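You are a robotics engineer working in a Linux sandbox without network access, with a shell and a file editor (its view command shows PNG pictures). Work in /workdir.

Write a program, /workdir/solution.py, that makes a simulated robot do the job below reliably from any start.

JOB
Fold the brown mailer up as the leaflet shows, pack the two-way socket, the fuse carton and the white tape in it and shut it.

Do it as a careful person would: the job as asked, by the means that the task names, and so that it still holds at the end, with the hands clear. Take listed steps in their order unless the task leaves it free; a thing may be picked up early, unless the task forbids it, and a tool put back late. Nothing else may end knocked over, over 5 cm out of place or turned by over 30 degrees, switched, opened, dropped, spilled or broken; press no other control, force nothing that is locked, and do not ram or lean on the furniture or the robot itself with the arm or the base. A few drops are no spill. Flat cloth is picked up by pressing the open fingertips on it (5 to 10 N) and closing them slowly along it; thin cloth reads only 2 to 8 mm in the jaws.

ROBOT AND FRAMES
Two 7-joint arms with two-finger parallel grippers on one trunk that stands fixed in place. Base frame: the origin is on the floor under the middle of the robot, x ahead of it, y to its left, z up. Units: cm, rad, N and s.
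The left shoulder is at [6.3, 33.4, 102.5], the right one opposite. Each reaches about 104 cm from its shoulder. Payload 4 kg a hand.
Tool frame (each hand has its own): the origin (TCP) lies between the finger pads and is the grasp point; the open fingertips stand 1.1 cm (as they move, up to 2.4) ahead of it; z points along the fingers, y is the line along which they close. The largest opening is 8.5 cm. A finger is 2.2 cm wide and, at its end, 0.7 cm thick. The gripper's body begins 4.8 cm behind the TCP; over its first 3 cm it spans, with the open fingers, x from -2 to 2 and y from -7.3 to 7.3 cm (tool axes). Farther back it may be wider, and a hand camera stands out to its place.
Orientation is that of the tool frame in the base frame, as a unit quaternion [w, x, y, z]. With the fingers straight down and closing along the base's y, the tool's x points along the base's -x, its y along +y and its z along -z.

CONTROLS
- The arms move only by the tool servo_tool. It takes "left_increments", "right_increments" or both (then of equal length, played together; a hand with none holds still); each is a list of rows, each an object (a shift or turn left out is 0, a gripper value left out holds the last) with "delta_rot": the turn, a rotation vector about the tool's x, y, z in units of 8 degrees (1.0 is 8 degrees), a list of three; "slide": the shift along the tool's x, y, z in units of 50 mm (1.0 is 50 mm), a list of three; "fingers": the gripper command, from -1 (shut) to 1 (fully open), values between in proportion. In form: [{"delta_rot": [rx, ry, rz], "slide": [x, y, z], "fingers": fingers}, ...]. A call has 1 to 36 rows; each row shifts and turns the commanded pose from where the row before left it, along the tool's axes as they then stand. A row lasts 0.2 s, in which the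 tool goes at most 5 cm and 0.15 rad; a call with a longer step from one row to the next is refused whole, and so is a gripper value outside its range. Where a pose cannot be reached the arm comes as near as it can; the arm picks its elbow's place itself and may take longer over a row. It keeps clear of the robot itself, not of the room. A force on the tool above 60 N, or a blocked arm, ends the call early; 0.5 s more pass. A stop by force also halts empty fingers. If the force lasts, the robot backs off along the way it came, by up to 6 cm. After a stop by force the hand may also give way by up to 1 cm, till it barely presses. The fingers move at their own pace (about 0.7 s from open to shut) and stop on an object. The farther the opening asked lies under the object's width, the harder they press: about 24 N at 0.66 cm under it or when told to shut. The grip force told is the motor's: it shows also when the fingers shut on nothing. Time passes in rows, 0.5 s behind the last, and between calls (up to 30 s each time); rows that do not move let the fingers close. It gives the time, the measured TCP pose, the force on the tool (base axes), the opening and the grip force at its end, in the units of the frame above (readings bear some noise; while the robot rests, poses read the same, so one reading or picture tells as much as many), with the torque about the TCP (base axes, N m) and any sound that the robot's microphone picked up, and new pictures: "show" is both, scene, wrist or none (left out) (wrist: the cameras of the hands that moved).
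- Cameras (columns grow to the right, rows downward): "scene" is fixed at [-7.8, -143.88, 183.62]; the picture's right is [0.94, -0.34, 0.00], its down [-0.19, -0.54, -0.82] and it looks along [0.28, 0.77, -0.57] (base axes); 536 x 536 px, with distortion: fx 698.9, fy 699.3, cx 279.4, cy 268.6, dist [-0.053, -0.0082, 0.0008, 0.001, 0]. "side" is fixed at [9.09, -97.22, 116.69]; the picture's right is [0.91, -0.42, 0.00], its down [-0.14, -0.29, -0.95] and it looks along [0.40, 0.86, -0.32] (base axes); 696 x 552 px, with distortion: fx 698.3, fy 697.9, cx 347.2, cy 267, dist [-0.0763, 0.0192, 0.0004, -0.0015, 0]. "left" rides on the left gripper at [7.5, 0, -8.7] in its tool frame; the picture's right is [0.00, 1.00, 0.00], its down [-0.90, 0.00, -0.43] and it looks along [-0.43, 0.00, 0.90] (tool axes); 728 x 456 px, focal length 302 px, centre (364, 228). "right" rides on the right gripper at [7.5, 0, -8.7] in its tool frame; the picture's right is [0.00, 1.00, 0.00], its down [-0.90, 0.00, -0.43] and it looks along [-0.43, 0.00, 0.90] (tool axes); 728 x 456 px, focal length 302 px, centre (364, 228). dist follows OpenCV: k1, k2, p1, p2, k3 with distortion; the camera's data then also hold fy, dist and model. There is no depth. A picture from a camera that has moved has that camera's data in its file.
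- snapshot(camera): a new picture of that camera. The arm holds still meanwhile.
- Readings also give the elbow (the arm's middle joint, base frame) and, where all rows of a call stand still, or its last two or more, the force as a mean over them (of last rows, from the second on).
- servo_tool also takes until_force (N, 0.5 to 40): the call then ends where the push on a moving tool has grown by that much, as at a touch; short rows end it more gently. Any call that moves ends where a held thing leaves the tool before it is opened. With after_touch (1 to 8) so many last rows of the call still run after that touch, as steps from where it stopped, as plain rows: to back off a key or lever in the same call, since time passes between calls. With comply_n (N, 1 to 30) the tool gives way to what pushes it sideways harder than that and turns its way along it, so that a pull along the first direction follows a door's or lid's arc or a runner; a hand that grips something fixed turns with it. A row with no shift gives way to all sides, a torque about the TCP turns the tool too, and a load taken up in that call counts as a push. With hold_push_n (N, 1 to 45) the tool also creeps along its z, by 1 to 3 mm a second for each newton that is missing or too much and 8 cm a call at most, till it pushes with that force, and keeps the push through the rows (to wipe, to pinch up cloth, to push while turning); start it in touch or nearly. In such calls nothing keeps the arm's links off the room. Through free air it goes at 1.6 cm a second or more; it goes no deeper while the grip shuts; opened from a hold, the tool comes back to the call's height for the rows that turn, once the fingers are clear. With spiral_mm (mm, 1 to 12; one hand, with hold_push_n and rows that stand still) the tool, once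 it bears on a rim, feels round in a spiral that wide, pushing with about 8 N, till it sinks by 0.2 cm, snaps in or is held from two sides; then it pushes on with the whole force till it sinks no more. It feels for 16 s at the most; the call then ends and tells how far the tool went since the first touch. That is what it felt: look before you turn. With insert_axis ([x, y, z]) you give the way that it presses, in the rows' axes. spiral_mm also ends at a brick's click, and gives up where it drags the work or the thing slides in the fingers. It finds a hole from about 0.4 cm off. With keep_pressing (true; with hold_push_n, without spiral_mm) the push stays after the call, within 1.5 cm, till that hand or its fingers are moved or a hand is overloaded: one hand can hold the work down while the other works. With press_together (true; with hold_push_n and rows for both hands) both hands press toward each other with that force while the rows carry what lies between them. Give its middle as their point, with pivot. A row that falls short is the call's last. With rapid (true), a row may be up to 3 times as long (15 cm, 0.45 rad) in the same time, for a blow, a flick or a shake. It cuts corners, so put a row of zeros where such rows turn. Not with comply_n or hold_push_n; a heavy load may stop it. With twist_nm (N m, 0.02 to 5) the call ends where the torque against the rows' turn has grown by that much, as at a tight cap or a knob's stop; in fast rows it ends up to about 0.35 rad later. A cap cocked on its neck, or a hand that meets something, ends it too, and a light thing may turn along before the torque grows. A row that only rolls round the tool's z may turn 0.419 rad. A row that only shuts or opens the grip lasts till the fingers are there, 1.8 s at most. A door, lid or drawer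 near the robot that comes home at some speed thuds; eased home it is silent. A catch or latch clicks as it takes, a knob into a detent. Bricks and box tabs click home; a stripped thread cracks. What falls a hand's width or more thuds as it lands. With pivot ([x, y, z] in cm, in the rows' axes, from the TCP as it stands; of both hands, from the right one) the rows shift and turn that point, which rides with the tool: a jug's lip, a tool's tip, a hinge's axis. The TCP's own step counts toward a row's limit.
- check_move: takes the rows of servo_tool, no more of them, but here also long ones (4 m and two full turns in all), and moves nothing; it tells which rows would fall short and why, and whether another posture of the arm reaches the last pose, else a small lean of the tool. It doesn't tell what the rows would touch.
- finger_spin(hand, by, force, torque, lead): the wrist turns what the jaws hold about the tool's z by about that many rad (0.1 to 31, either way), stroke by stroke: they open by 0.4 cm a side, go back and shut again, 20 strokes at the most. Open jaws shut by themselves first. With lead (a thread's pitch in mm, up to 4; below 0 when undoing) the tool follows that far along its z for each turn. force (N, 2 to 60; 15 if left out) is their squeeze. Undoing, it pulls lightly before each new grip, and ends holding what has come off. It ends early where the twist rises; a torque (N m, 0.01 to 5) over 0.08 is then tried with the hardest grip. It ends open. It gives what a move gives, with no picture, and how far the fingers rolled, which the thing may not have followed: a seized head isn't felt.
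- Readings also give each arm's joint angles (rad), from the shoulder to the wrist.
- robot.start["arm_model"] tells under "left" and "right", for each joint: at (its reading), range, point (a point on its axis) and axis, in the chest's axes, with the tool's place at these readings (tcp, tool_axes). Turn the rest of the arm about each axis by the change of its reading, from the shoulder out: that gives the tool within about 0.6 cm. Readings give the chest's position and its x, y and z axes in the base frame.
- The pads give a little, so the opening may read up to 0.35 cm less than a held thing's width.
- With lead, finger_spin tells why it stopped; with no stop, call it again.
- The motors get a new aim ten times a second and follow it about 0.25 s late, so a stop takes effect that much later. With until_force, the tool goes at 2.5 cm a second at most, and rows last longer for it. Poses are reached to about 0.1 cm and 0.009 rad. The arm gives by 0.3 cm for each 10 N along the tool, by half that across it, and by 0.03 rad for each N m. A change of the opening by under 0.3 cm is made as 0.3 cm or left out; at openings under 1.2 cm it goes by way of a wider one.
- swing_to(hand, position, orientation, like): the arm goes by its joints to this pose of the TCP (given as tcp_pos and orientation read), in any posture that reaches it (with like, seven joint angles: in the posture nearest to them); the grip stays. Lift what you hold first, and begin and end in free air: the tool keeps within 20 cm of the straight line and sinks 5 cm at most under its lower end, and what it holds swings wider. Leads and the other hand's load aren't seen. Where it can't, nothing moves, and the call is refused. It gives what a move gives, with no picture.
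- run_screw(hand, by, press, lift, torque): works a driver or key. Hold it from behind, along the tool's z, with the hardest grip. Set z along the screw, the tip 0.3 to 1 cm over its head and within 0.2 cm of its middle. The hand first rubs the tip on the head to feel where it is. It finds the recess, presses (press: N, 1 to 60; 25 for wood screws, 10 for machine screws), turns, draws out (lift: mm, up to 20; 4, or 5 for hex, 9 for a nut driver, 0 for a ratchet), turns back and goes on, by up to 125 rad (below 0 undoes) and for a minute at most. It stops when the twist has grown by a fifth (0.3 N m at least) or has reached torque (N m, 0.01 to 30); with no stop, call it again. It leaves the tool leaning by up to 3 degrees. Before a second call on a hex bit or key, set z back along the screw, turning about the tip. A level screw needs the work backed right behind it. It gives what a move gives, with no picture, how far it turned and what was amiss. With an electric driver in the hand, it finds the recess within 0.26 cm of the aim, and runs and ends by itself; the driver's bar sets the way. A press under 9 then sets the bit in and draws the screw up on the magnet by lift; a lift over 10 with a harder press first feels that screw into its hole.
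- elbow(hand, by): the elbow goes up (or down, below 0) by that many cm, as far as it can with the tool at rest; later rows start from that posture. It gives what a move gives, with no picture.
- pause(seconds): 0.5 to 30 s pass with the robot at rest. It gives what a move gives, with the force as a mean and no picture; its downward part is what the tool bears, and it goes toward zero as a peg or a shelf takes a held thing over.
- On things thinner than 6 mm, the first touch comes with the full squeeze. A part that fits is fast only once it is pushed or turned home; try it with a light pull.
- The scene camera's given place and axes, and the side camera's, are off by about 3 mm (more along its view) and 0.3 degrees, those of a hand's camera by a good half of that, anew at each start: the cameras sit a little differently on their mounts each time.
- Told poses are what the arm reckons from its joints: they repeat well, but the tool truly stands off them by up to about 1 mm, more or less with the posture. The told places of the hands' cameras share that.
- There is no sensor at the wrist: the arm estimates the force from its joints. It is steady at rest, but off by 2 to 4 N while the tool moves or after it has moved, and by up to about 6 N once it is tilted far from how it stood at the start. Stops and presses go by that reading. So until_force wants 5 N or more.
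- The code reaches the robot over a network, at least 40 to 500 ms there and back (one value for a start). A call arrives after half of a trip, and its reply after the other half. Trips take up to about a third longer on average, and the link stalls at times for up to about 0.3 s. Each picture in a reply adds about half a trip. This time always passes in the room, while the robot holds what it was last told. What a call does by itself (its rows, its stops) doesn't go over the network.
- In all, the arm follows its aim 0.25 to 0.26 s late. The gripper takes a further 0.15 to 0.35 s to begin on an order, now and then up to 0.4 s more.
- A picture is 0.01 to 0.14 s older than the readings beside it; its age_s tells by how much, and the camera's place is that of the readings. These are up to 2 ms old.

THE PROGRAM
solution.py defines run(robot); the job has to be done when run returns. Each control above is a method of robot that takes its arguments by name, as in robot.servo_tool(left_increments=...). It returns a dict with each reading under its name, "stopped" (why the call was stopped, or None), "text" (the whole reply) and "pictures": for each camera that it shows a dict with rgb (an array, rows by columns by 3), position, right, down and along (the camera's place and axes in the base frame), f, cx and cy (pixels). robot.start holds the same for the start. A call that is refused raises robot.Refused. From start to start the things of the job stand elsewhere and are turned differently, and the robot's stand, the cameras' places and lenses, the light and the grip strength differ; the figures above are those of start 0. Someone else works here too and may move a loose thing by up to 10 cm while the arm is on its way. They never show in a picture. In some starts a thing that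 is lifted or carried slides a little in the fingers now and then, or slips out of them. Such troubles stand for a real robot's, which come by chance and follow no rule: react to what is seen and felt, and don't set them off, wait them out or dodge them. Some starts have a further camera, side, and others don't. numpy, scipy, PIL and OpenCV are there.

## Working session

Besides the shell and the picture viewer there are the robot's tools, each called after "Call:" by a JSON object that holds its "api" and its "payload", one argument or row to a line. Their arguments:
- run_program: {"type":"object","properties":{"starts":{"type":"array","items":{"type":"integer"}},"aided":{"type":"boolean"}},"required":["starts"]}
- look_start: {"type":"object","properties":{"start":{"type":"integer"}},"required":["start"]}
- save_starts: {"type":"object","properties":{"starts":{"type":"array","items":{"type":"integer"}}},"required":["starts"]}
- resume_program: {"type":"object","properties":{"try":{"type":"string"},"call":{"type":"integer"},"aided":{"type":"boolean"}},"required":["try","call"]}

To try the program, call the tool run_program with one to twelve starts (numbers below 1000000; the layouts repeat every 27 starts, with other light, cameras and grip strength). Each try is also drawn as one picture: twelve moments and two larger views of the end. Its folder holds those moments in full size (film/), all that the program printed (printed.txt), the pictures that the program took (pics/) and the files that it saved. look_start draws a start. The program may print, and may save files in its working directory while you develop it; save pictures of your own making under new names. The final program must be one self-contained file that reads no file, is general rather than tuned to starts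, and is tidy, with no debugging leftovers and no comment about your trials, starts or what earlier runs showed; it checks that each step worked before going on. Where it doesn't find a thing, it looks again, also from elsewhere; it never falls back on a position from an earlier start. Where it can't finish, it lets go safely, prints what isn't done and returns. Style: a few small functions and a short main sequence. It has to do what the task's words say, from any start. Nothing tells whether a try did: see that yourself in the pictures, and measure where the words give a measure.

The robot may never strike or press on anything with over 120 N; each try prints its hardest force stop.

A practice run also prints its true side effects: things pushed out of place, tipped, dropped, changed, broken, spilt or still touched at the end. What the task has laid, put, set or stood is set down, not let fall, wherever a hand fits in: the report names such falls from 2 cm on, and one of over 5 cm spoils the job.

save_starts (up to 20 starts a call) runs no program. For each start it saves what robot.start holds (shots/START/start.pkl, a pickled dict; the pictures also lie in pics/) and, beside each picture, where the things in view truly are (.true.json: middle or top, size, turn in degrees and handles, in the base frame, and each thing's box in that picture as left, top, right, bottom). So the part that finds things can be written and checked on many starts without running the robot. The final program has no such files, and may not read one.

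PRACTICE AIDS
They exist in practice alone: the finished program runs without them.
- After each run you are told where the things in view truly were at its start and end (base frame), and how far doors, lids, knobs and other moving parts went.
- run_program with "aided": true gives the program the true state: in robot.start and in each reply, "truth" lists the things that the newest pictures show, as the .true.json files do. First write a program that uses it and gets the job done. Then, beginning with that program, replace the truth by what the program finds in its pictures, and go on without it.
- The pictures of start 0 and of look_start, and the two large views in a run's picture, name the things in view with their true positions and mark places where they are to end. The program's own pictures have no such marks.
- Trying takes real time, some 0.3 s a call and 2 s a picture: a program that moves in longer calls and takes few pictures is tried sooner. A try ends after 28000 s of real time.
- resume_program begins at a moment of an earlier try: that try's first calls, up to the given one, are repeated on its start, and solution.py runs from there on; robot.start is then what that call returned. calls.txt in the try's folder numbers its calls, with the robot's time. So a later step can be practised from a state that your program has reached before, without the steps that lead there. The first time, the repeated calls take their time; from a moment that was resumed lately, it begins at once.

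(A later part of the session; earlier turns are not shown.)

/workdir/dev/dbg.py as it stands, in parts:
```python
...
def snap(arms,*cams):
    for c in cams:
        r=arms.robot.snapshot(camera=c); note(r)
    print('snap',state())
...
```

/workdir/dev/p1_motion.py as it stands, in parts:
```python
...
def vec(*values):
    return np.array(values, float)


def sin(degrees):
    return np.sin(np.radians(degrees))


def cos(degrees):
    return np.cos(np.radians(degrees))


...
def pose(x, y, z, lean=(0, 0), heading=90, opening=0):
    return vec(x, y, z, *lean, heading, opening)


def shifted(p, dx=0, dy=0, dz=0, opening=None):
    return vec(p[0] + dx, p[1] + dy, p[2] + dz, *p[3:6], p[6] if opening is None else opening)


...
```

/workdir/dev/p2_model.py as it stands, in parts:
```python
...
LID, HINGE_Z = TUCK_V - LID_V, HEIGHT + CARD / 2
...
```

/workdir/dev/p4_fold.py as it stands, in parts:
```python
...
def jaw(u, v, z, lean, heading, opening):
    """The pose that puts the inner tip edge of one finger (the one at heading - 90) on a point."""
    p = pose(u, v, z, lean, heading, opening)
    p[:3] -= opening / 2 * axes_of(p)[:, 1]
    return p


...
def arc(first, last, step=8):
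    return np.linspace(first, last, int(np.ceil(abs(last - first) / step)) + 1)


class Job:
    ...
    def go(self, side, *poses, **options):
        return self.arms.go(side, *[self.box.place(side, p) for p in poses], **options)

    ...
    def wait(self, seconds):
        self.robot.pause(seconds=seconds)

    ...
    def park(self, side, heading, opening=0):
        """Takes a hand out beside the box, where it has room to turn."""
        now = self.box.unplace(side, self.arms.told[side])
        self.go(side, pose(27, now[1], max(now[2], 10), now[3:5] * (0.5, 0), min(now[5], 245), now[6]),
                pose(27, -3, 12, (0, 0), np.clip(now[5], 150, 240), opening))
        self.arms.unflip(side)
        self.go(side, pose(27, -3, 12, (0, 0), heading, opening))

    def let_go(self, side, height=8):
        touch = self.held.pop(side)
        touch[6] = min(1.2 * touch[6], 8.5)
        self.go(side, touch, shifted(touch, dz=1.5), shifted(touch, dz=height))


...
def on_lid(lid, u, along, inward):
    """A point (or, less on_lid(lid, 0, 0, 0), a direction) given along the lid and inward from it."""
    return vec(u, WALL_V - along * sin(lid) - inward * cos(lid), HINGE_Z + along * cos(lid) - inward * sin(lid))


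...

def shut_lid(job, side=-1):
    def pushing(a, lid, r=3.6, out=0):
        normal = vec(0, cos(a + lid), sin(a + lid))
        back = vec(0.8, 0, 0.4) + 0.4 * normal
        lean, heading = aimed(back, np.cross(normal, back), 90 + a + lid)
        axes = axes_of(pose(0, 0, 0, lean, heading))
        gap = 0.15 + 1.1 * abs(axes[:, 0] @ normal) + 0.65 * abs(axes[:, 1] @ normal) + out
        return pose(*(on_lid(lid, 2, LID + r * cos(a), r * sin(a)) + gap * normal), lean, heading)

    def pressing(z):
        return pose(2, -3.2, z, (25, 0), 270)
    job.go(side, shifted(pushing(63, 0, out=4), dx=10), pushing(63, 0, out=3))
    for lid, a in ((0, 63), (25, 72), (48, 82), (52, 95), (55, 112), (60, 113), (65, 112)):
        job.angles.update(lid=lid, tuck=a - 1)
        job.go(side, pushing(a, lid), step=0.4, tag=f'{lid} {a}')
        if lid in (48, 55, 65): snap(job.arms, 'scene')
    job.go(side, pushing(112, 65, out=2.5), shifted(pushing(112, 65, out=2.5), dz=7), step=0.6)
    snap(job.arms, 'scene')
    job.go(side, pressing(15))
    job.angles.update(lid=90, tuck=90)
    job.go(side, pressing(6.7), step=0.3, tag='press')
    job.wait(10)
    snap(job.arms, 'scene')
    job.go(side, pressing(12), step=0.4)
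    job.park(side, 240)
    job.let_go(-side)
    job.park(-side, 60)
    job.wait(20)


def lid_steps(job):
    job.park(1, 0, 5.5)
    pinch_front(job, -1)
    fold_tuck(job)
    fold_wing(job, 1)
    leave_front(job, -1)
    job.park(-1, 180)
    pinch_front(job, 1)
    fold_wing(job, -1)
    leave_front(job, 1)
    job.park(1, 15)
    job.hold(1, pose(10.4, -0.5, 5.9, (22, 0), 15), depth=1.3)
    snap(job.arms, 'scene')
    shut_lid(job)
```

```bash
cd /workdir; for f in t8.py dbg.py tc.py fake.py dry mk hist.py q.py sheet.py vis.py; do echo "=== $f"; cat dev/$f; done
```

```text
=== t8.py
def devpark(arms,W,name,u,v):
    t=Dbg.T[name]; x,y,z=t['centre']; h=wrap(t['yaw'],180); h2=0
    g=lambda z,w: pose(x,y,72+z,heading=h,opening=w); X,Y,_=W.points((u,v,0)); p=lambda z,w: pose(X,Y,72+z,heading=h2,opening=w)
    arms.swing(1,g(12,7))
    arms.go(1,g(12,7),g(0.3,7),g(0.3,2.5),g(0.3,2.5),g(0.3,2.5),g(0.3,2.5))
    if not arms.go(1,g(2,2.5),p(2,2.5),p(0.35,2.5),p(0.35,2.5),step=2,carrying=True):
        arms.go(1,shifted(arms.told[1],dz=12,opening=7)); snap(arms,'right','scene'); return devpark(arms,W,name,u,v)
    arms.go(1,p(0.35,6),p(0.35,6),p(0.35,6),p(12,6))
NEWPARK=Job.park
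def oldpark(self, side, heading, opening=0):
    now = self.box.unplace(side, self.arms.told[side])
    self.go(side, pose(27, now[1], max(now[2], 10), now[3:5] * (0.5, 0), min(now[5], 245), now[6]), pose(27, -3, 12, (0, 0), heading, opening))
def run(robot):
    Job.park=oldpark
    job=Job(robot); Dbg.angles=job.angles; W=Frame(*eval(os.environ.get('W','44,0')),72,-90)
    Dbg.quiet=True
    job.arms.swing(-1,W.place(-1,pose(24,0,20,heading=180)))
    devpark(job.arms,W,'fuse carton',21,24); devpark(job.arms,W,'two-way socket',21,15)
    job.box=setup(job.arms,W)
    job.arms.move({-1:[job.box.place(-1,pose(20,0,10,heading=90))],1:[job.box.place(1,pose(18,-8,10,heading=0))]})
    fold_front(job)
    raise_back(job)
    set_back(job)
    snap(job.arms,'scene')
    fold_ears(job,1); fold_ears(job,-1)
    snap(job.arms,'scene','side')
    fold_side(job,1)
    snap(job.arms,'scene','side')
    fold_side(job,-1)
    job.park(1,180)
    snap(job.arms,'scene','side')
    job.box=Dbg.box=job.box if Dbg.dry else true_box()
    devpack(job,1,'two-way socket',1,3.7); devpack(job,1,'fuse carton',-1,4.0); devpack(job,-1,'white tape',0,4.6)
    snap(job.arms,'scene','side')
    job.box=Dbg.box=job.box if Dbg.dry else true_box()
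    Job.park=NEWPARK
    lid_steps(job)
    snap(job.arms,'scene','side')
def devpack(job,side,name,slot,w):
    t=Dbg.T[name]; u,v,_=job.box.local(t['centre']); h=90+wrap(side*(t['yaw']-job.box.yaw)-90,180) if slot else 135
    g=lambda z,o: pose(side*u,v,z,heading=h,opening=o); p=lambda z,o,u=2.8: pose(side*slot*u,0.3,z,heading=270,opening=o)
    job.park(side,h,7)
    job.go(side,g(12,7),g(0.5,7),g(0.5,w-1.2),g(0.5,w-1.2),g(0.5,w-1.2),g(0.5,w-1.2))
    if not job.go(side,g(2,w-1.2),pose(side*u,v,8.5,heading=h,opening=w-1.2),pose(24,-1,8.5,heading=240,opening=w-1.2),pose(15,-0.5,8.5,heading=265,opening=w-1.2),p(8.2,w-1.2),p(0.9,w-1.2),p(0.9,w-1.2),step=2,carrying=True):
        job.arms.go(side,shifted(job.arms.told[side],dz=10,opening=6)); snap(job.arms,HANDS[side],'scene'); return devpack(job,side,name,slot,w)
    job.go(side,p(0.9,w+0.8),p(0.9,w+0.8),p(0.9,w+0.8),p(5,w+0.8),step=1.5)
    if slot:
        job.go(side,p(5,0,0),p(5,0,-1),p(1,0,-1)); job.go(side,p(1,0,7.9-w-0.95),p(1,0,2),step=0.6)
    job.go(side,p(10,0 if slot else w+0.8,0))
    job.park(side,180)
=== dbg.py

# ---- development only
np.set_printoptions(precision=2,suppress=True,linewidth=200)
class Dbg:
    T={}; last=set(); fresh=set(); box=None; quiet=False; angles={}; dry=False; tag=''
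def note(r):
    if 'truth' in r:
        Dbg.fresh=set()
        for t in r['truth']:
            n=t['name'].replace('brown mailer ',''); Dbg.T[n]=t; Dbg.fresh.add(n)
def true_box():
    m=Dbg.T['brown mailer']; yaw=m['yaw']
    return Frame(*m['centre'][:2],72.0,yaw)
ABBR={'lid':'lid','tuck flap':'tuck','left lid wing':'lwing','right lid wing':'rwing'}
def state():
    if not Dbg.T: return ''
    m=Dbg.T['brown mailer']; b=Dbg.box or true_box()
    o=[f"{ABBR.get(n,''.join(w[0] for w in n.split()))}={t['now']:.0f}" for n,t in sorted(Dbg.T.items()) if 'now' in t and n in Dbg.fresh and abs(t['now'])>1.5]
    c=b.local(m['centre'])
    return f"M({c[0]:.1f},{c[1]:.1f}) y{wrap(m['yaw']-b.yaw):.0f}"+(f" tilt{m['tilt']}" if m['tilt'] else '')+' '+' '.join(o)
_move=Arms.move
def dmove(self,ways,step=4.0,tag='',**k):
    Dbg.tag=tag; ok=_move(self,ways,step,**k); note(self.reply)
    R=turn3((0,0,1),(Dbg.box.yaw if Dbg.box else -90))
    if not ok: print('  !!',[l[:220] for l in self.reply['text'].split('\n') if 'out of reach' in l or 'stopped' in l])
    snd=[l for l in self.reply['text'].split('\n') if 'sound' in l or 'click' in l or 'thud' in l]
    st=state(); new=[w for w in st.split() if w not in Dbg.last]; Dbg.last={w for w in Dbg.last if w.split('=')[0].split('(')[0].rstrip('-0123456789') not in [x.split('=')[0].split('(')[0].rstrip('-0123456789') for x in new]}|set(new)
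    big=max(np.linalg.norm(self.reading(s,'force')) for s in ways)>5
    if (not Dbg.quiet and (new or big)) or tag or snd:
        o=[]
        for s in ways:
            e=(self.measured(s)[:3]-ways[s][-1][:3])@R; F=self.reading(s,'force')@R
            o.append(f"{HANDS[s][0]} e({e[0]:.2f},{e[1]:.2f},{e[2]:.2f}) F({F[0]:.0f},{F[1]:.0f},{F[2]:.0f})"+(f" w{float(self.reading(s,'width')):.2f}" if ways[s][-1][6]<8.4 and float(self.reading(s,'width'))>0.05 else ''))
        print(f"#{Dbg.n}",tag,*o,*new,*snd)
    return ok
Arms.move=dmove
def snap(arms,*cams):
    for c in cams:
        r=arms.robot.snapshot(camera=c); note(r)
    print('snap',state())
def joints(arms): print('q',arms.reading(-1,'joint angles'),arms.reading(1,'joint angles'))
import pickle,os
class Replay:
    def __init__(s,robot):
        s.r=robot; s.Refused=robot.Refused; s.log=[]; s.old=[]; s.f=open('replies.pkl','wb')
        if RESUME:
            f=open(f'/workdir/runs/{RESUME[0]}/replies.pkl','rb')
            s.old=[pickle.load(f) for _ in range(RESUME[1]+1)]
            s.start=s.old.pop(0); Dbg.mute=True
        else: s.start=robot.start
        s.n=0; s.keep(s.start)
    def keep(s,r): pickle.dump(r,s.f); s.f.flush()
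    def __getattr__(s,name):
        def call(**k):
            s.n+=1
            if s.old: r=s.old.pop(0)
            else:
                Dbg.mute=False
                try: r=getattr(s.r,name)(**k)
                except s.Refused as e: r={'refused':str(e)}
            s.keep(r); Dbg.n=s.n
            if 'refused' in r: raise s.Refused(r['refused'])
            note(r)
            return r
        return call
Dbg.mute=False; Dbg.n=0
_print=print
def print(*a,**k):
    if not Dbg.mute: _print(*a,**k)

def assume(**a):
    for k,v in a.items():
        k=k.replace('_',' '); Dbg.angles[(k[2:],1 if k[0]=='r' else -1) if k[1]==' ' else k]=v
=== tc.py
def jaw(u,v,z,lean,heading,opening,finger=1):
    """pose that puts the inner tip edge of one finger (at heading-90 for finger=1) at u,v,z"""
    p=pose(u,v,z,lean,heading,opening)
    p[:3]-=finger*opening/2*axes_of(p)[:,1]
    return p
def setup(arms,W):
    for s in (1,-1): arms.swing(s,W.place(s,pose(24,0,20,heading=180)))
    b=true_box(); Dbg.quiet=True
    def corner(f,s,z): return f.place(s,pose(14.75+1.1,-s*(5.8+0.65),z,heading=180))
    def out(f,s,z): return f.place(s,pose(16.8,-s*7.4,z,heading=180))
    arms.move({s:[out(b,s,8),out(b,s,1)] for s in HANDS})
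    arms.move({s:[out(b,s,0.0),corner(b,s,0.0)] for s in HANDS},step=0.5)
    fs=[Frame(*(b.origin+(W.origin-b.origin)*k),b.yaw+(W.yaw-b.yaw)*k) for k in np.linspace(0,1,4)[1:]]
    Dbg.box=W
    arms.move({s:[corner(f,s,0.0) for f in fs] for s in HANDS},step=1)
    arms.move({s:[out(W,s,0.3),out(W,s,6)] for s in HANDS},step=2)
    snap(arms,'scene')
    Dbg.box=W if Dbg.dry else true_box()
    Dbg.quiet=False
    return Dbg.box
def wait(arms,t):
    note(arms.robot.pause(seconds=t)); print('wait',state())
=== fake.py
"""dry run: python3 dev/fake.py START  (runs solution.py against ideal kinematics, prints clearances)"""
import sys,pickle,json,glob,os,numpy as np,importlib.util
from scipy.spatial import ConvexHull,cKDTree
from scipy.spatial.transform import Rotation as Rot
os.chdir('/tmp')
sp=importlib.util.spec_from_file_location('S','/workdir/solution.py'); S=importlib.util.module_from_spec(sp); sp.loader.exec_module(S)
def surf(P,d=0.35):
    P=np.array(P,float); H=ConvexHull(P); o=[]
    for a,b,c in P[H.simplices]:
        n=int(max(np.linalg.norm(b-a),np.linalg.norm(c-a),np.linalg.norm(c-b))/d)+1
        i,j=np.mgrid[:n+1,:n+1]; m=i+j<=n
        o.append(a+np.outer(i[m]/n,b-a)+np.outer(j[m]/n,c-a))
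    o=np.vstack(o); return o[np.unique(np.round(o/(d*0.7)),axis=0,return_index=True)[1]]
def link(pts,r,hx):
    return [(x,y+r*np.cos(t),z+r*np.sin(t)) for y,z in pts for t in np.arange(8)*np.pi/4 for x in (-hx,hx)]
def cyl(r,z0,z1): return [(r*np.cos(t),r*np.sin(t),z) for t in np.arange(16)*np.pi/8 for z in (z0,z1)]
CACHE={}
def hand(w):
    w=round(w*4)/4
    if w in CACHE: return CACHE[w]
    Z=13.84; th=np.arcsin((w/2+0.75-1.32)/5.75); py,pz=1.32+5.75*np.sin(th),6.09+5.75*np.cos(th); tip=pz+4.45
    da=np.radians(40.06)-th-np.radians(6.7); cy,cz=3.06+3.17*np.cos(da),5.49+3.17*np.sin(da)
    parts={}
    for s,n in ((1,'+'),(-1,'-')):
        M=np.array([1,s,1])
        parts['pad'+n]=np.array([(x,y,z) for x in (-1.1,1.1) for y in (w/2,w/2+0.65) for z in (tip,tip-3.75)])*M
        parts['fing'+n]=np.array(link([(py,pz),(py+1.8,pz-0.65)],0.6,1.35)+[(x,y,tip-0.65) for x in (-0.8,0.8) for y in (w/2+0.6,w/2+1.22)])*M
        parts['coup'+n]=np.array(link([(py+1.8,pz-0.65),(cy,cz)],0.62,1.35))*M
        parts['driv'+n]=np.array(link([(3.06,5.49),(cy,cz)],0.65,1.35))*M
        parts['knuck'+n]=np.array(link([(1.32,6.09),(py,pz)],0.6,1.95))*M
    parts['base']=cyl(3.75,-1,3)+[(x,y,z) for x in (-3,3) for y in (-4.2,4.2) for z in (4,6.3)]+[(x,y,7.5) for x in (-1.9,1.9) for y in (-2,2)]
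    parts['wrist']=cyl(4.6,-21,-1)
    Rc=Rot.from_euler('y',-25.5,degrees=True).as_matrix()
    parts['cam']=[np.array([7.5,0,Z-8.7])+Rc@np.array([x,y,z]) for x in (-2.1,2.1) for y in (-2.1,2.1) for z in (0,-2.4)]+[(3.5,y,1) for y in (-1,1)]
    parts['vis']=[(x,y,z) for x in (3,7.2) for y in (-4.5,4.5) for z in (-1.5,-4.5)]
    P=[surf(v,0.2 if k[:3] in('pad','fin') else 0.35 if k not in('wrist','vis') else 0.7)-[0,0,Z] for k,v in parts.items()]
    N=np.concatenate([[k]*len(p) for k,p in zip(parts,P)]); CACHE[w]=np.vstack(P),N
    return CACHE[w]
def panel_cloud(angles):
    import cv2
    out={}
    for n,(_,_,_,o) in S.PANELS.items():
        o=np.array(o,np.float32); g=np.mgrid[o[:,0].min():o[:,0].max():0.2,o[:,1].min():o[:,1].max():0.2].reshape(2,-1).T
        g=g[[cv2.pointPolygonTest(o,(float(a),float(b)),False)>=0 for a,b in g]]
        e=np.vstack([np.linspace(a,b,int(np.linalg.norm(b-a)/0.2)+2) for a,b in zip(o,np.roll(o,-1,0))])
        out[n]=np.vstack([g,e])
    return out
FLAT=panel_cloud({})
FROM=int(os.environ.get('FROM',0))
TO=int(os.environ.get('TO',9999))
class Fake:
    class Refused(Exception): pass
    def __init__(s,n):
        s.start=pickle.load(open(f'/workdir/shots/{n}/start.pkl','rb')); s.t=0
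        s.K={k:S.Kinematics(s.start,k) for k in S.HANDS}; s.q={k:s.K[k].at.copy() for k in S.HANDS}
        s.T={k:list(S.read_tool(s.start,k)) for k in S.HANDS}; s.w={k:8.5 for k in S.HANDS}; s.n=0; s.key=None
        t=[x for f in glob.glob(f'/workdir/shots/{n}/pics/*.true.json') for x in (lambda t:t if isinstance(t,list) else t['things'])(json.load(open(f)))]
        s.start['truth']=[x for x in t if 'now' not in x]
    def reply(s):
        r={'stopped':None,'text':'','t':s.t,'pictures':{}}
        for k,h in S.HANDS.items():
            r.update({h+'_tcp_pos':s.T[k][0],h+'_orientation':np.roll(Rot.from_matrix(s.T[k][1]).as_quat(),1),h+'_force':[0,0,0],h+'_width':s.w[k],h+'_joint angles':s.q[k],h+'_grip_force':0})
        return r
    def follow(s,k):
        K,q=s.K[k],s.q[k]; tcp,tool=s.T[k]
        for i in range(12):
            at,ax,pts,axes=K.forward(q); e=np.r_[(tcp-at)/30,Rot.from_matrix(tool@ax.T).as_rotvec()]
            if np.linalg.norm(e)<2e-3: break
            J=np.vstack([np.cross(axes,at-pts).T/30,axes.T]); q=np.clip(q+J.T@np.linalg.solve(J@J.T+1e-3*np.eye(6),e),*K.limits.T)
        s.q[k]=q; return np.linalg.norm(e)
    def panels(s):
        A=S.Dbg.angles; b=S.Dbg.box; key=(repr(A),tuple(b.origin) if b else 0)
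        if key!=s.key:
            s.key=key; s.trees={}
            if b:
                for n in S.PANELS:
                    P=S.folded(n,A,FLAT[n])
                    if P[:,2].max()>0.5: s.trees[n]=cKDTree(b.points(P))
        return s.trees
    def check(s,moving,best):
        C={}
        for k in S.HANDS:
            P,N=hand(s.w[k]); C[k]=P@s.T[k][1].T+s.T[k][0],N
        def put(key,d,info):
            if d<best.get(key,(1e9,))[0]: best[key]=(d,info)
        d,i=cKDTree(C[1][0]).query(C[-1][0],distance_upper_bound=2.5); j=d.argmin()
        if d[j]<2.5: put('HANDS',d[j],f"l.{C[-1][1][j]}/r.{C[1][1][i[j]]}")
        for k in S.HANDS:
            P,N=C[k]; m=np.array([n[:3] not in('pad','fin') for n in N]); h=S.HANDS[k][0]
            j=P[m,2].argmin()
            if P[m,2][j]<73: put(h+'/table',P[m,2][j]-72,N[m][j])
            for n,t in s.panels().items():
                d,_=t.query(P,distance_upper_bound=1.2); j=d.argmin()
                if d[j]<1.2: put(h+'/'+(n if isinstance(n,str) else 'rl'[n[1]<0]+n[0].replace(' ','')),d[j]-0.15,N[j])
    def servo_tool(s,**k):
        R={side:k[h+'_increments'] for side,h in S.HANDS.items() if h+'_increments' in k}; best={}; n=len(list(R.values())[0]); bad={}
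        for i in range(n):
            for side,rows in R.items():
                r=rows[i]; p,A=s.T[side]; sl=np.array(r['slide'])*5; ro=np.radians(np.array(r['delta_rot'])*8)
                if np.linalg.norm(sl)>5 or np.linalg.norm(ro)>(0.419 if np.hypot(*ro[:2])<1e-6 else 0.15): print('ROW TOO LONG',sl,ro)
                s.T[side]=[p+A@sl,A@Rot.from_rotvec(ro).as_matrix()]; s.w[side]=(r['fingers']+1)*4.25
                e=s.follow(side); m=np.minimum(s.q[side]-s.K[side].limits[:,0],s.K[side].limits[:,1]-s.q[side])
                if e>0.01 or m.min()<0.12: bad[S.HANDS[side][0]]=f"j{m.argmin()+1}={s.q[side][m.argmin()]:.2f}"+(' UNREACHED' if e>0.01 else '')
            if FROM<=s.n<=TO and (i%max(1,n//6)==0 or i==n-1): s.check(R,best)
        s.t+=0.2*n+0.7; s.n+=1
        if best or bad: print(f"#{s.n} {S.Dbg.tag}",*[f"{k}:{v[0]:.1f}({v[1]})" for k,v in best.items()],bad or '')
        return s.reply()
    def swing_to(s,hand,position,orientation,like):
        k=1 if hand=='right' else -1; s.q[k]=np.array(like); s.T[k]=[np.array(position),Rot.from_quat(np.roll(orientation,-1)).as_matrix()]; s.n+=1; s.t+=8
        return s.reply()
    def snapshot(s,camera): s.n+=1; return {'pictures':{}}
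    def pause(s,seconds): s.n+=1; s.t+=seconds; return s.reply()
if __name__=='__main__':
    f=Fake(int(sys.argv[1])); S.Dbg.mute=True; S.Dbg.dry=True; S.note(f.start); 
    try: S._run(f)
    except SystemExit: pass
    print('time',f.t,'calls',f.n)
=== dry
#!/bin/bash
python3 /workdir/dev/fake.py ${1:-1} | sed 's/[lr]\/[a-z]*:\(-0.[01]\|0.[0-7]\)(\(pad\|fing\).) //g; s/[lr]\/[a-z]*:\(1\.[0-9]\|0\.[89]\)([a-z+-]*) //g; s/HANDS:\(1\.[2-9]\|2\..\)([^)]*)//' | awk 'NF>1'
=== mk
#!/bin/bash
# usage: [R="'017_start1',12"] mk files...
cd /workdir/dev; cat "$@" > ../solution.py
cat >> ../solution.py <<F

RESUME=(${R})
_run=run
def run(robot):
    robot=Replay(robot); note(robot.start)
    try: _run(robot)
    except SystemExit: pass
F
python3 -m py_compile ../solution.py
=== hist.py
import pickle,sys
f=open(f'/workdir/runs/{sys.argv[1]}/replies.pkl','rb'); R=[]
try:
    while 1: R.append(pickle.load(f))
except EOFError: pass
for name in sys.argv[2:]:
    o=[];last=None
    for i,r in enumerate(R):
        for t in r.get('truth',[]):
            if t['name']=='brown mailer '+name and t['now']!=last: o.append(f"{i}:{t['now']}"); last=t['now']
    print(name,*o)
=== q.py
import pickle,sys,glob,numpy as np
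np.set_printoptions(precision=2,suppress=True,linewidth=200,floatmode='fixed',sign=' ')
f=open(glob.glob(f'/workdir/runs/{sys.argv[1]}*/replies.pkl')[0],'rb'); R=[]
try:
    while 1: R.append(pickle.load(f))
except EOFError: pass
if len(sys.argv)>2:
  for i in eval(sys.argv[2]):
    r=R[i]
    if 'left_joint angles' in r: print(i,np.array(r['left_joint angles']),np.array(r['right_joint angles']))
else:
  for h in('left','right'):
    Q=np.array([(i,*r[h+'_joint angles']) for i,r in enumerate(R) if h+'_joint angles' in r])
    print(h,*[f"j{j}:{Q[:,j].min():.2f}@{Q[Q[:,j].argmin(),0]:.0f}..{Q[:,j].max():.2f}@{Q[Q[:,j].argmax(),0]:.0f}" for j in range(1,8)])
=== sheet.py
"""sheet.py RUN PATTERN N x0 y0 x1 y1 scale: the last N pictures, cropped, side by side -> /tmp/a.png"""
import sys,glob,cv2,numpy as np
run,pat,n=sys.argv[1],sys.argv[2],int(sys.argv[3]); F=sorted(glob.glob(f'/workdir/runs/{run}*/pics/*{pat}.png'))[-n:]
I=[cv2.imread(f) for f in F]
if len(sys.argv)>4:
    x0,y0,x1,y1=map(int,sys.argv[4:8]); k=float(sys.argv[8]); I=[cv2.resize(i[y0:y1,x0:x1],None,fx=k,fy=k,interpolation=cv2.INTER_CUBIC) for i in I]
per=max(1,1500//I[0].shape[1]); per=min(per,len(I))
while len(I)%per: I.append(I[0]*0)
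cv2.imwrite('/tmp/a.png',np.vstack([np.hstack(I[i:i+per]) for i in range(0,len(I),per)])); print([f.split('/')[-1] for f in F])
=== vis.py
import cv2,numpy as np,json
def load(f):
    c=json.load(open(f[:-4]+'.json')); c['rgb']=cv2.imread(f)[:,:,::-1].copy(); return c
def project(c,P):
    P=np.asarray(P,float)-np.array(c['position'])
    z=P@np.array(c['along']); x=P@np.array(c['right'])/z; y=P@np.array(c['down'])/z
    if 'dist' in c:
        k1,k2,p1,p2,k3=c['dist']; r=x*x+y*y; k=1+r*(k1+r*(k2+r*k3))
        x,y=x*k+2*p1*x*y+p2*(r+2*x*x),y*k+p1*(r+2*y*y)+2*p2*x*y
    return np.stack([c['f']*x+c['cx'],c.get('fy',c['f'])*y+c['cy']],-1)
```

```bash
cd /workdir; ls runs | tail -5; sed -n '225,260p' runs/042_start1/calls.txt | cut -c1-160; tail -30 runs/042_start1/printed.txt | cut -c1-250
```

```text
038_start1
039_start1
040_start1
041_start1
042_start1
225 813.5 s servo_tool
226 817.2 s servo_tool
227 825.4 s servo_tool
228 829.8 s servo_tool
229 840.7 s pause
230 845.0 s servo_tool
231 847.3 s servo_tool
232 853.1 s servo_tool
233 855.3 s servo_tool
234 860.4 s servo_tool
235 862.9 s servo_tool
236 864.6 s servo_tool
237 865.8 s servo_tool
238 866.2 s snapshot
239 869.6 s servo_tool
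240 872.2 s servo_tool
241 876.7 s servo_tool
242 881.6 s servo_tool
243 882.1 s snapshot
244 884.2 s servo_tool
245 886.2 s servo_tool
246 886.6 s snapshot
247 888.5 s servo_tool
248 890.0 s servo_tool
249 890.4 s snapshot
250 895.0 s servo_tool
251 895.4 s snapshot
252 898.3 s servo_tool
253 904.9 s servo_tool
254 915.8 s pause
255 916.2 s snapshot
256 920.2 s servo_tool
257 923.2 s servo_tool
258 924.3 s servo_tool
259 926.8 s servo_tool
260 932.5 s servo_tool
#204  r e(0.02,0.25,0.03) F(-0,1,6) w0.29 lid=-12
#205  r e(-0.02,0.19,0.01) F(-0,0,6) w0.32 bw=90 lid=8 tuck=110
#207  r e(0.01,0.23,-0.01) F(-0,-0,5) w0.32 lid=-2 tuck=65
#208  r e(-0.08,0.23,-0.05) F(-2,1,4) w2.49 tuck=64
#213  r e(-0.06,0.26,-0.06) F(2,-0,3) w1.81 M(-0.1,0.0) rwing=159 tuck=63
#215  r e(-0.06,0.28,-0.07) F(-3,-0,3) w5.36 M(0.0,0.0) rwing=95
#222  r e(-0.15,0.38,-0.05) F(1,1,4) w3.55 M(0.1,0.2) y1
#223  r e(-0.13,0.34,-0.10) F(-0,2,4) w0.29 M(0.2,0.3) y0 rwt=88
#226  l e(0.06,-0.00,0.01) F(-5,-1,3)
#228  l e(-0.11,0.09,-0.01) F(-7,2,3) w1.73 M(0.4,0.3) y-1 bw=91 lwing=160 lid=3
#230  l e(0.04,0.02,-0.02) F(-2,-1,3) w5.32 M(0.2,0.4) y0 lwing=94 lwt=83
#232  r e(-0.14,0.19,-0.07) F(-1,0,2) w2.49 rwing=92
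#236  r e(-0.25,0.31,1.11) F(3,-5,23)
#237  r e(-0.34,0.62,1.08) F(1,-1,21)
snap M(0.2,0.4) y0 bw=91 fw=90 lbe=90 liw=96 lwing=94 low=90 lwt=83 rwing=92 row=90 rwt=88 tuck=63
#240 0 63 l e(0.07,-0.05,-0.01) F(-3,0,1)
#241 25 72 l e(0.13,-0.00,0.08) F(-4,1,3) lid=15 tuck=83
#242 48 82 l e(0.09,-0.05,-0.04) F(-2,1,3) tuck=64
snap M(0.2,0.4) y0 bw=91 fw=90 lbe=90 liw=96 lwing=94 low=90 lwt=83 rwing=92 row=90 rwt=88 tuck=64
#244 52 95 l e(0.05,-0.06,-0.04) F(-2,-0,2)
#245 55 112 l e(0.03,-0.06,0.02) F(-4,-0,3)
snap M(0.2,0.4) y0 bw=91 fw=90 lbe=90 liw=96 lwing=94 low=90 lwt=83 rwing=92 row=90 rwt=88 tuck=64
#247 60 113 l e(0.05,0.02,-0.05) F(-3,0,0)
#248 65 112 l e(0.04,-0.01,-0.03) F(-2,1,4)
snap M(0.2,0.4) y0 bw=91 fw=90 lbe=90 liw=96 lwing=94 low=90 lwt=83 rwing=92 row=90 rwt=88 tuck=64
snap M(0.2,0.4) y0 bw=91 fw=90 lbe=90 liw=96 lwing=94 low=90 lwt=83 rwing=92 row=90 rwt=88 tuck=64
#253 press l e(-0.09,-0.06,-0.09) F(-2,1,5) bw=90 tuck=112
snap M(0.2,0.4) y0 bw=90 fw=90 lbe=90 liw=96 lwing=94 low=90 lwt=83 rwing=92 row=90 rwt=88 tuck=113
#256  l e(-0.10,0.04,-0.17) F(-2,0,-1) tuck=67
snap M(0.2,0.4) y0 bw=90 fw=90 lbe=90 liw=96 lwing=94 low=90 lwt=83 rwing=92 row=90 rwt=88 tuck=67
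```

View /workdir/runs/042_start1/film.png

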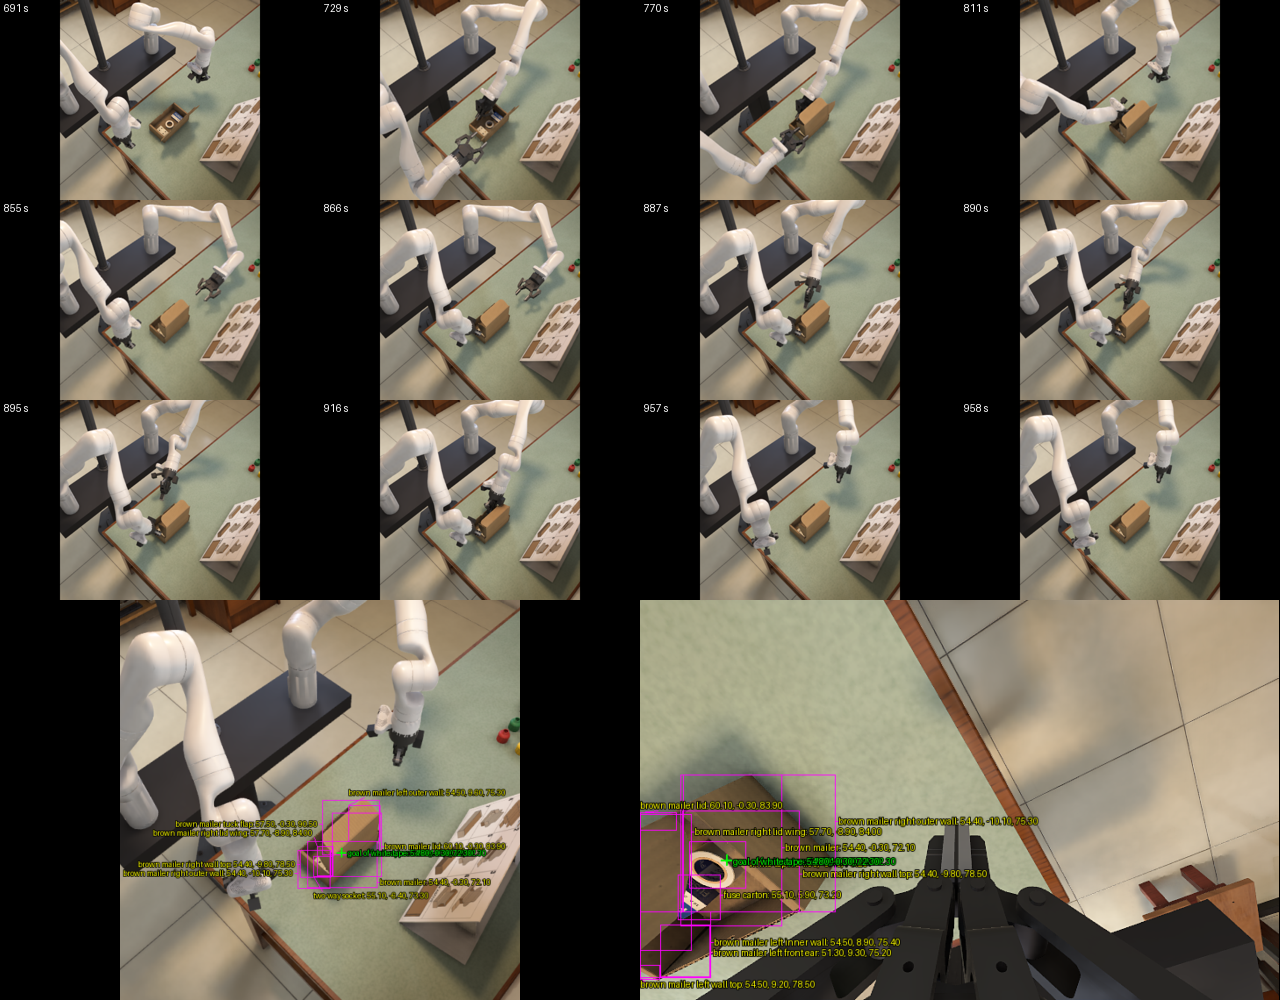

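```bash
cd /workdir; python3 - <<'E'
s=open('dev/p4_fold.py').read()
a=s.index('def shut_lid'); b=s.index('def lid_steps')
s=s[:a]+'''def shut_lid(job, side=-1):
    """One finger swings the lid down, the other steers the tuck in behind the front wall."""
    def pushing(lid, opening=8.5, gap=0):
        return jaw(*on_lid(lid, 1, LID - 3, -0.15 - gap), (0, 0), 0, -opening) * vec(1, 1, 1, 1, 1, 1, -1)

    def astride(lid, tuck, r=3):
        rear = on_lid(lid, 1, LID - r, -0.15)
        front = on_lid(lid, 1, LID + r * cos(tuck) + 0.15 * sin(tuck), r * sin(tuck) - 0.15 * cos(tuck))
        return pose(*(rear + front) / 2, (0, 90 - lid - tuck / 2), 0, np.linalg.norm(rear - front))
    job.park(side, 0, 8.5)
    job.go(side, shifted(pushing(0, gap=1.5), dx=18, dz=8), shifted(pushing(0, gap=1.5), dz=8))
    job.go(side, pushing(0, gap=1.5), pushing(0, gap=0.5), step=2)
    for lid in (16, 32, 50):
        job.angles.update(lid=lid)
        job.go(side, pushing(lid - 8), pushing(lid), step=0.5, tag=f'{lid}')
    snap(job.arms, 'scene')
    job.go(side, astride(50, 63), step=0.6)
    job.go(side, *[astride(50, t) for t in arc(63, 113)], step=0.3, tag='tuck')
    job.angles.update(tuck=113)
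    snap(job.arms, 'scene')
    job.angles.update(lid=67)
    job.go(side, *[astride(a, 113) for a in arc(50, 67)], step=0.3, tag='in')
    snap(job.arms, 'scene')
    job.go(side, pushing(67, 6), step=0.4, tag='open')
    job.angles.update(lid=90, tuck=90)
    job.go(side, *[pushing(a, 6) for a in arc(67, 91)], step=0.3, until_force=20, tag='press')
    job.wait(10)
    snap(job.arms, 'scene')
    job.go(side, shifted(pushing(90, 6), dz=6), step=0.3)
    snap(job.arms, 'scene')
    job.park(side, 60)
    job.let_go(-side)
    job.park(-side, 60)
    job.wait(20)


'''+s[b:]
open('dev/p4_fold.py','w').write(s)
E
R="'042_start1',238" dev/mk p1_motion.py p2_model.py p4_fold.py dbg.py tc.py t8.py; cp solution.py /tmp/sol_resume.py; R="" dev/mk p1_motion.py p2_model.py p4_fold.py dbg.py tc.py t8.py; FROM=215 dev/dry 1 | tail -30; cp /tmp/sol_resume.py solution.py
```

```text
#121  {'r': 'j7=2.95'}
#152  {'r': 'j7=2.99'}
#153  {'r': 'j7=3.01'}
#154  {'r': 'j7=3.02'}
#156  {'r': 'j7=2.95'}
#223  l/lwing:-0.1(knuck-) 
#238 16 
#239 32 
#240 50 
#243 tuck 
#245 in 
#247 open 
#248 press 
time 842.7999999999997 calls 260
```

Call:
{"api": "resume_program", "payload": {
  "try": "042_start1",
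  "call": 238,
  "aided": true
}}

```text
start 1: the program ran to its end; ended at 971 s after 28 calls; force stops 0; side effects: none; picture: runs/043_start1/film.png
truly, at the start (base frame, cm): brown mailer middle [47.3, 12.1, 72.2], turned -94.0 degrees; two-way socket middle [40.6, -16.3, 73.0], turned 0.0 degrees; brown mailer inside top [47.7, 12.0, 72.3], turned -94.0 degrees; fuse carton middle [57.7, -16.8, 72.9], turned 133.0 degrees; white tape middle [58.2, 37.5, 72.9], turned 35.0 degrees; brown mailer left inner wall middle [48.5, 31.9, 72.2], turned to -0.0 degrees (shut 90.0, open 0.0); brown mailer left wall top middle [48.3, 28.5, 72.2], turned to -0.0 degrees (shut 90.0, open 0.0); brown mailer left outer wall middle [48.1, 25.0, 72.2], turned to 0.0 degrees (shut 90.0, open 0.0); brown mailer left back ear middle [56.7, 23.5, 72.2], turned to -0.0 degrees (shut 90.0, open 0.0); brown mailer right inner wall middle [46.1, -7.8, 72.2], turned to -0.0 degrees (shut 90.0, open 0.0); brown mailer left front ear middle [39.4, 24.6, 72.2], turned to -0.0 degrees (shut 90.0, open 0.0); brown mailer right wall top middle [46.3, -4.4, 72.2], turned to -0.0 degrees (shut 90.0, open 0.0); brown mailer right outer wall middle [46.5, -0.9, 72.2], turned to 0.0 degrees (shut 90.0, open 0.0); brown mailer left lid wing middle [65.4, 22.0, 72.2], turned to -0.0 degrees (shut 90.0, open 0.0); brown mailer right front ear middle [37.9, 0.6, 72.2], turned to -0.0 degrees (shut 90.0, open 0.0); brown mailer right back ear middle [55.2, -0.5, 72.2], turned to -0.0 degrees (shut 90.0, open 0.0)
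truly, at the end (base frame, cm): brown mailer middle [54.3, -0.3, 72.1], turned -90.0 degrees; fuse carton middle [55.0, 5.7, 73.2], turned 0.0 degrees; white tape middle [54.8, -0.4, 73.2], turned -101.0 degrees; brown mailer right wall top middle [54.3, -9.8, 78.5], turned to 88.1 degrees (shut 90.0, open 0.0); brown mailer right lid wing middle [54.1, -8.9, 80.3], turned to 91.6 degrees (shut 90.0, open 0.0); brown mailer left wall top middle [54.3, 9.3, 78.5], turned to 83.1 degrees (shut 90.0, open 0.0); brown mailer left lid wing middle [54.2, 8.3, 80.3], turned to 94.1 degrees (shut 90.0, open 0.0); brown mailer right outer wall middle [54.3, -10.1, 75.3], turned to 89.6 degrees (shut 90.0, open 0.0); brown mailer left outer wall middle [54.3, 9.6, 75.3], turned to 89.6 degrees (shut 90.0, open 0.0); brown mailer left inner wall middle [54.3, 8.9, 75.4], turned to 96.2 degrees (shut 90.0, open 0.0); brown mailer tuck flap middle [49.0, -0.2, 84.5], turned to 63.5 degrees (shut 90.0, open 0.0); brown mailer lid middle [55.7, -0.3, 82.0], turned to 48.3 degrees (shut 90.0, open 0.0); brown mailer front wall middle [48.6, -0.2, 75.3], turned to 89.5 degrees (shut 90.0, open 0.0); brown mailer back wall middle [59.9, -0.3, 75.3], turned to 90.9 degrees (shut 90.0, open 0.0); mailer leaflet middle [85.8, 17.8, 85.3], turned -81.0 degrees; red plug shell middle [64.8, 67.9, 74.2], turned -90.0 degrees
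truly, parts that move: brown mailer left inner wall turns from 90 (shut) to 0 (open) degrees: -0 at the start, -0 to 96.2 on the way, 96.2 at the end; brown mailer left wall top turns from 90 (shut) to 0 (open) degrees: -0 at the start, -0 to 83.9 on the way, 83.1 at the end; brown mailer left outer wall turns from 90 (shut) to 0 (open) degrees: 0 at the start, 0 to 89.6 on the way, 89.6 at the end; brown mailer left back ear turns from 90 (shut) to 0 (open) degrees: -0 at the start, -0 to 89.5 on the way, 89.5 at the end; brown mailer right inner wall turns from 90 (shut) to 0 (open) degrees: -0 at the start, -0 to -0 on the way, -0 at the end; brown mailer left front ear turns from 90 (shut) to 0 (open) degrees: -0 at the start, -0 to -0 on the way, -0 at the end; brown mailer right wall top turns from 90 (shut) to 0 (open) degrees: -0 at the start, -0 to 88.8 on the way, 88.1 at the end; brown mailer right outer wall turns from 90 (shut) to 0 (open) degrees: 0 at the start, 0 to 90.4 on the way, 89.6 at the end
#243 16 l e(0.05,0.08,0.00) F(-2,3,-0) lid=16
#244 32 l e(-0.02,0.18,0.05) F(0,4,-1) lid=30
#245 50 l e(0.03,0.09,0.05) F(-3,3,2) M(0.2,0.3) lid=48
snap M(0.2,0.3) y0 bw=91 fw=90 lbe=90 liw=96 lwing=94 low=90 lwt=83 lid=48 rwing=92 row=90 rwt=88 tuck=63
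#249  r e(-0.15,0.59,1.01) F(1,5,17) l e(0.04,-0.11,0.02) F(-0,-3,3) w3.69 M(0.2,0.4) lid=49 tuck=102
#249 tuck l e(0.04,-0.11,0.02) F(-0,-3,3) w3.69
snap M(0.2,0.4) y0 bw=91 fw=90 lbe=90 liw=96 lwing=94 low=90 lwt=83 lid=49 rwing=92 row=90 rwt=88 tuck=102
#251 in l e(0.09,0.29,0.84) F(-3,1,20) w3.91 fw=91 lid=59 tuck=105
snap M(0.2,0.4) y0 bw=91 fw=91 lbe=90 liw=96 lwing=94 low=90 lwt=83 lid=59 rwing=92 row=90 rwt=88 tuck=105
#253 open l e(0.05,0.09,0.00) F(-0,2,3) w6.04 fw=89 lid=65 tuck=64
#254 press l e(0.08,0.87,0.96) F(-1,6,14) w6.44 lwing=95 lid=79
snap M(0.2,0.3) y0 bw=91 fw=89 lbe=90 liw=96 lwing=97 low=90 lwt=83 lid=79 rwing=92 row=90 rwt=88 tuck=64
#257  l e(0.06,0.02,-0.20) F(-2,0,0) w6.00 M(0.2,0.3) fw=90 lwing=94 lid=53
snap M(0.2,0.3) y0 bw=91 fw=90 lbe=90 liw=96 lwing=94 low=90 lwt=83 lid=53 rwing=92 row=90 rwt=88 tuck=64
#259  l e(0.07,-0.00,-0.28) F(-0,0,1) lid=48
snap M(0.2,0.3) y0 bw=91 fw=90 liw=96 lwing=94 low=90 lwt=83 lid=48 rwing=92 row=90 rwt=88 tuck=64
```

```bash
cd /workdir; python3 - <<'E'
s=open('dev/p4_fold.py').read()
s=s.replace("on_lid(lid, 1, LID - 3, -0.15 - gap)","on_lid(lid, 1, LID - 3.6, -0.15 - gap)").replace("def astride(lid, tuck, r=3):","def astride(lid, tuck, r=3.9):")
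s=s.replace("arc(63, 113)], step=0.3, tag='tuck')","arc(63, 121)], step=0.3, tag='tuck')").replace("[astride(a, 113) for a in arc(50, 67)]","[astride(a, 121) for a in arc(50, 66)]").replace("job.go(side, pushing(67, 6), step=0.4, tag='open')","job.go(side, pushing(66, 7.5), step=0.4, tag='open')").replace("pushing(a, 6) for a in arc(67, 91)","pushing(a, 7.5) for a in arc(66, 91)").replace("pushing(90, 6)","pushing(90, 7.5)")
open('dev/p4_fold.py','w').write(s)
E
R="'042_start1',238" dev/mk p1_motion.py p2_model.py p4_fold.py dbg.py tc.py t8.py; grep -n "astride\|pushing" dev/p4_fold.py
```

```text
306:    def pushing(lid, opening=8.5, gap=0):
309:    def astride(lid, tuck, r=3.9):
314:    job.go(side, shifted(pushing(0, gap=1.5), dx=18, dz=8), shifted(pushing(0, gap=1.5), dz=8))
315:    job.go(side, pushing(0, gap=1.5), pushing(0, gap=0.5), step=2)
318:        job.go(side, pushing(lid - 8), pushing(lid), step=0.5, tag=f'{lid}')
320:    job.go(side, astride(50, 63), step=0.6)
321:    job.go(side, *[astride(50, t) for t in arc(63, 121)], step=0.3, tag='tuck')
325:    job.go(side, *[astride(a, 121) for a in arc(50, 66)], step=0.3, tag='in')
327:    job.go(side, pushing(66, 7.5), step=0.4, tag='open')
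329:    job.go(side, *[pushing(a, 7.5) for a in arc(66, 91)], step=0.3, until_force=20, tag='press')
332:    job.go(side, shifted(pushing(90, 7.5), dz=6), step=0.3)
```

Call:
{"api": "resume_program", "payload": {
  "try": "042_start1",
  "call": 238,
  "aided": true
}}

```text
start 1: the program ran to its end; ended at 970 s after 28 calls; force stops 0; side effects: none; picture: runs/044_start1/film.png
truly, at the start (base frame, cm): brown mailer middle [47.3, 12.1, 72.2], turned -94.0 degrees; two-way socket middle [40.6, -16.3, 73.0], turned 0.0 degrees; brown mailer inside top [47.7, 12.0, 72.3], turned -94.0 degrees; fuse carton middle [57.7, -16.8, 72.9], turned 133.0 degrees; white tape middle [58.2, 37.5, 72.9], turned 35.0 degrees; brown mailer left inner wall middle [48.5, 31.9, 72.2], turned to -0.0 degrees (shut 90.0, open 0.0); brown mailer left wall top middle [48.3, 28.5, 72.2], turned to -0.0 degrees (shut 90.0, open 0.0); brown mailer left outer wall middle [48.1, 25.0, 72.2], turned to 0.0 degrees (shut 90.0, open 0.0); brown mailer left back ear middle [56.7, 23.5, 72.2], turned to -0.0 degrees (shut 90.0, open 0.0); brown mailer right inner wall middle [46.1, -7.8, 72.2], turned to -0.0 degrees (shut 90.0, open 0.0); brown mailer left front ear middle [39.4, 24.6, 72.2], turned to -0.0 degrees (shut 90.0, open 0.0); brown mailer right wall top middle [46.3, -4.4, 72.2], turned to -0.0 degrees (shut 90.0, open 0.0); brown mailer right outer wall middle [46.5, -0.9, 72.2], turned to 0.0 degrees (shut 90.0, open 0.0); brown mailer left lid wing middle [65.4, 22.0, 72.2], turned to -0.0 degrees (shut 90.0, open 0.0); brown mailer right front ear middle [37.9, 0.6, 72.2], turned to -0.0 degrees (shut 90.0, open 0.0); brown mailer right back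 ear middle [55.2, -0.5, 72.2], turned to -0.0 degrees (shut 90.0, open 0.0)
truly, at the end (base frame, cm): brown mailer middle [54.3, -0.3, 72.1], turned -90.0 degrees; two-way socket middle [55.0, -6.4, 73.3], turned 179.0 degrees; brown mailer inside top [54.7, -0.3, 72.3], turned -90.0 degrees; fuse carton middle [54.9, 5.7, 73.2], turned 0.0 degrees; white tape middle [54.7, -0.4, 73.2], turned -101.0 degrees; brown mailer right wall top middle [54.2, -9.8, 78.5], turned to 88.2 degrees (shut 90.0, open 0.0); brown mailer left wall top middle [54.3, 9.3, 78.5], turned to 83.2 degrees (shut 90.0, open 0.0); brown mailer right outer wall middle [54.2, -10.1, 75.3], turned to 89.6 degrees (shut 90.0, open 0.0); brown mailer right lid wing middle [53.9, -8.9, 77.2], turned to 91.6 degrees (shut 90.0, open 0.0); brown mailer right front ear middle [51.1, -9.8, 75.2], turned to 89.5 degrees (shut 90.0, open 0.0); brown mailer left outer wall middle [54.3, 9.6, 75.3], turned to 89.6 degrees (shut 90.0, open 0.0); brown mailer left lid wing middle [53.9, 8.3, 77.2], turned to 94.1 degrees (shut 90.0, open 0.0); brown mailer right inner wall middle [54.2, -9.4, 75.4], turned to 91.1 degrees (shut 90.0, open 0.0); brown mailer lid middle [54.4, -0.3, 79.5], turned to 78.2 degrees (shut 90.0, open 0.0); brown mailer tuck flap middle [48.9, -0.3, 77.7], turned to 99.1 degrees (shut 90.0, open 0.0); brown mailer front wall middle [48.6, -0.3, 75.3], turned to 89.2 degrees (shut 90.0, open 0.0)
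truly, parts that move: brown mailer left inner wall turns from 90 (shut) to 0 (open) degrees: -0 at the start, -0 to 96.1 on the way, 96.1 at the end; brown mailer left wall top turns from 90 (shut) to 0 (open) degrees: -0 at the start, -0 to 83.4 on the way, 83.2 at the end; brown mailer left outer wall turns from 90 (shut) to 0 (open) degrees: 0 at the start, 0 to 89.6 on the way, 89.6 at the end; brown mailer left back ear turns from 90 (shut) to 0 (open) degrees: -0 at the start, -0 to -0 on the way, -0 at the end; brown mailer right inner wall turns from 90 (shut) to 0 (open) degrees: -0 at the start, -0 to 91.1 on the way, 91.1 at the end; brown mailer left front ear turns from 90 (shut) to 0 (open) degrees: -0 at the start, -0 to -0 on the way, -0 at the end; brown mailer right wall top turns from 90 (shut) to 0 (open) degrees: -0 at the start, -0 to 88.3 on the way, 88.2 at the end; brown mailer right outer wall turns from 90 (shut) to 0 (open) degrees: 0 at the start, 0 to 90.3 on the way, 89.6 at the end
#239  l e(0.07,-0.04,0.06) F(-1,0,0) riw=91
#242  l e(0.03,-0.03,-0.07) F(1,1,2) lid=2 tuck=65
#243 16 l e(0.03,0.10,-0.06) F(-2,3,-0) lid=16 tuck=64
#244 32 l e(-0.03,0.18,-0.01) F(-0,4,-0) lid=30
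#245 50 l e(0.01,0.11,0.06) F(-2,4,2) M(0.2,0.3) lid=48
snap M(0.2,0.3) y0 fw=90 liw=96 lwing=94 lwt=83 lid=48 rfe=90 riw=91 rwing=92 row=90 rwt=88 tuck=64
#247  l e(0.07,-0.02,0.09) F(-1,-0,4) w6.88 tuck=63
#249  r e(-0.19,0.65,1.05) F(1,5,17) l e(0.05,-0.12,0.05) F(0,-3,3) w4.16 M(0.2,0.4) lid=50 tuck=113
#249 tuck l e(0.05,-0.12,0.05) F(0,-3,3) w4.16
snap M(0.2,0.4) y0 fw=90 liw=96 lwing=94 lwt=83 lid=50 rfe=90 riw=91 rwing=92 row=90 rwt=88 tuck=113
#251 in l e(0.02,0.03,-0.00) F(1,-1,2) w4.16 lid=65 tuck=115
snap M(0.2,0.4) y0 fw=90 liw=96 lwing=94 lwt=83 lid=65 rfe=90 riw=91 rwing=92 row=90 rwt=88 tuck=115
#253 open l e(0.01,0.12,0.18) F(-1,4,4) w7.64 M(0.2,0.3) fw=89 lid=62 tuck=104
#254 press l e(0.05,0.74,0.83) F(-2,4,14) w7.92 lid=78 tuck=99
snap M(0.2,0.3) y0 fw=89 liw=96 lwing=97 lwt=83 lid=79 rfe=90 riw=91 rwing=92 row=90 rwt=88 tuck=99
snap M(0.2,0.3) y0 bw=91 fw=89 lwing=94 lwt=83 lid=78 rfe=90 riw=91 rwing=92 row=90 rwt=88 tuck=99
snap M(0.2,0.3) y0 liw=96 lwing=94 low=90 lwt=83 lid=78 rfe=90 riw=91 rwing=92 row=90 rwt=88 tuck=99
```

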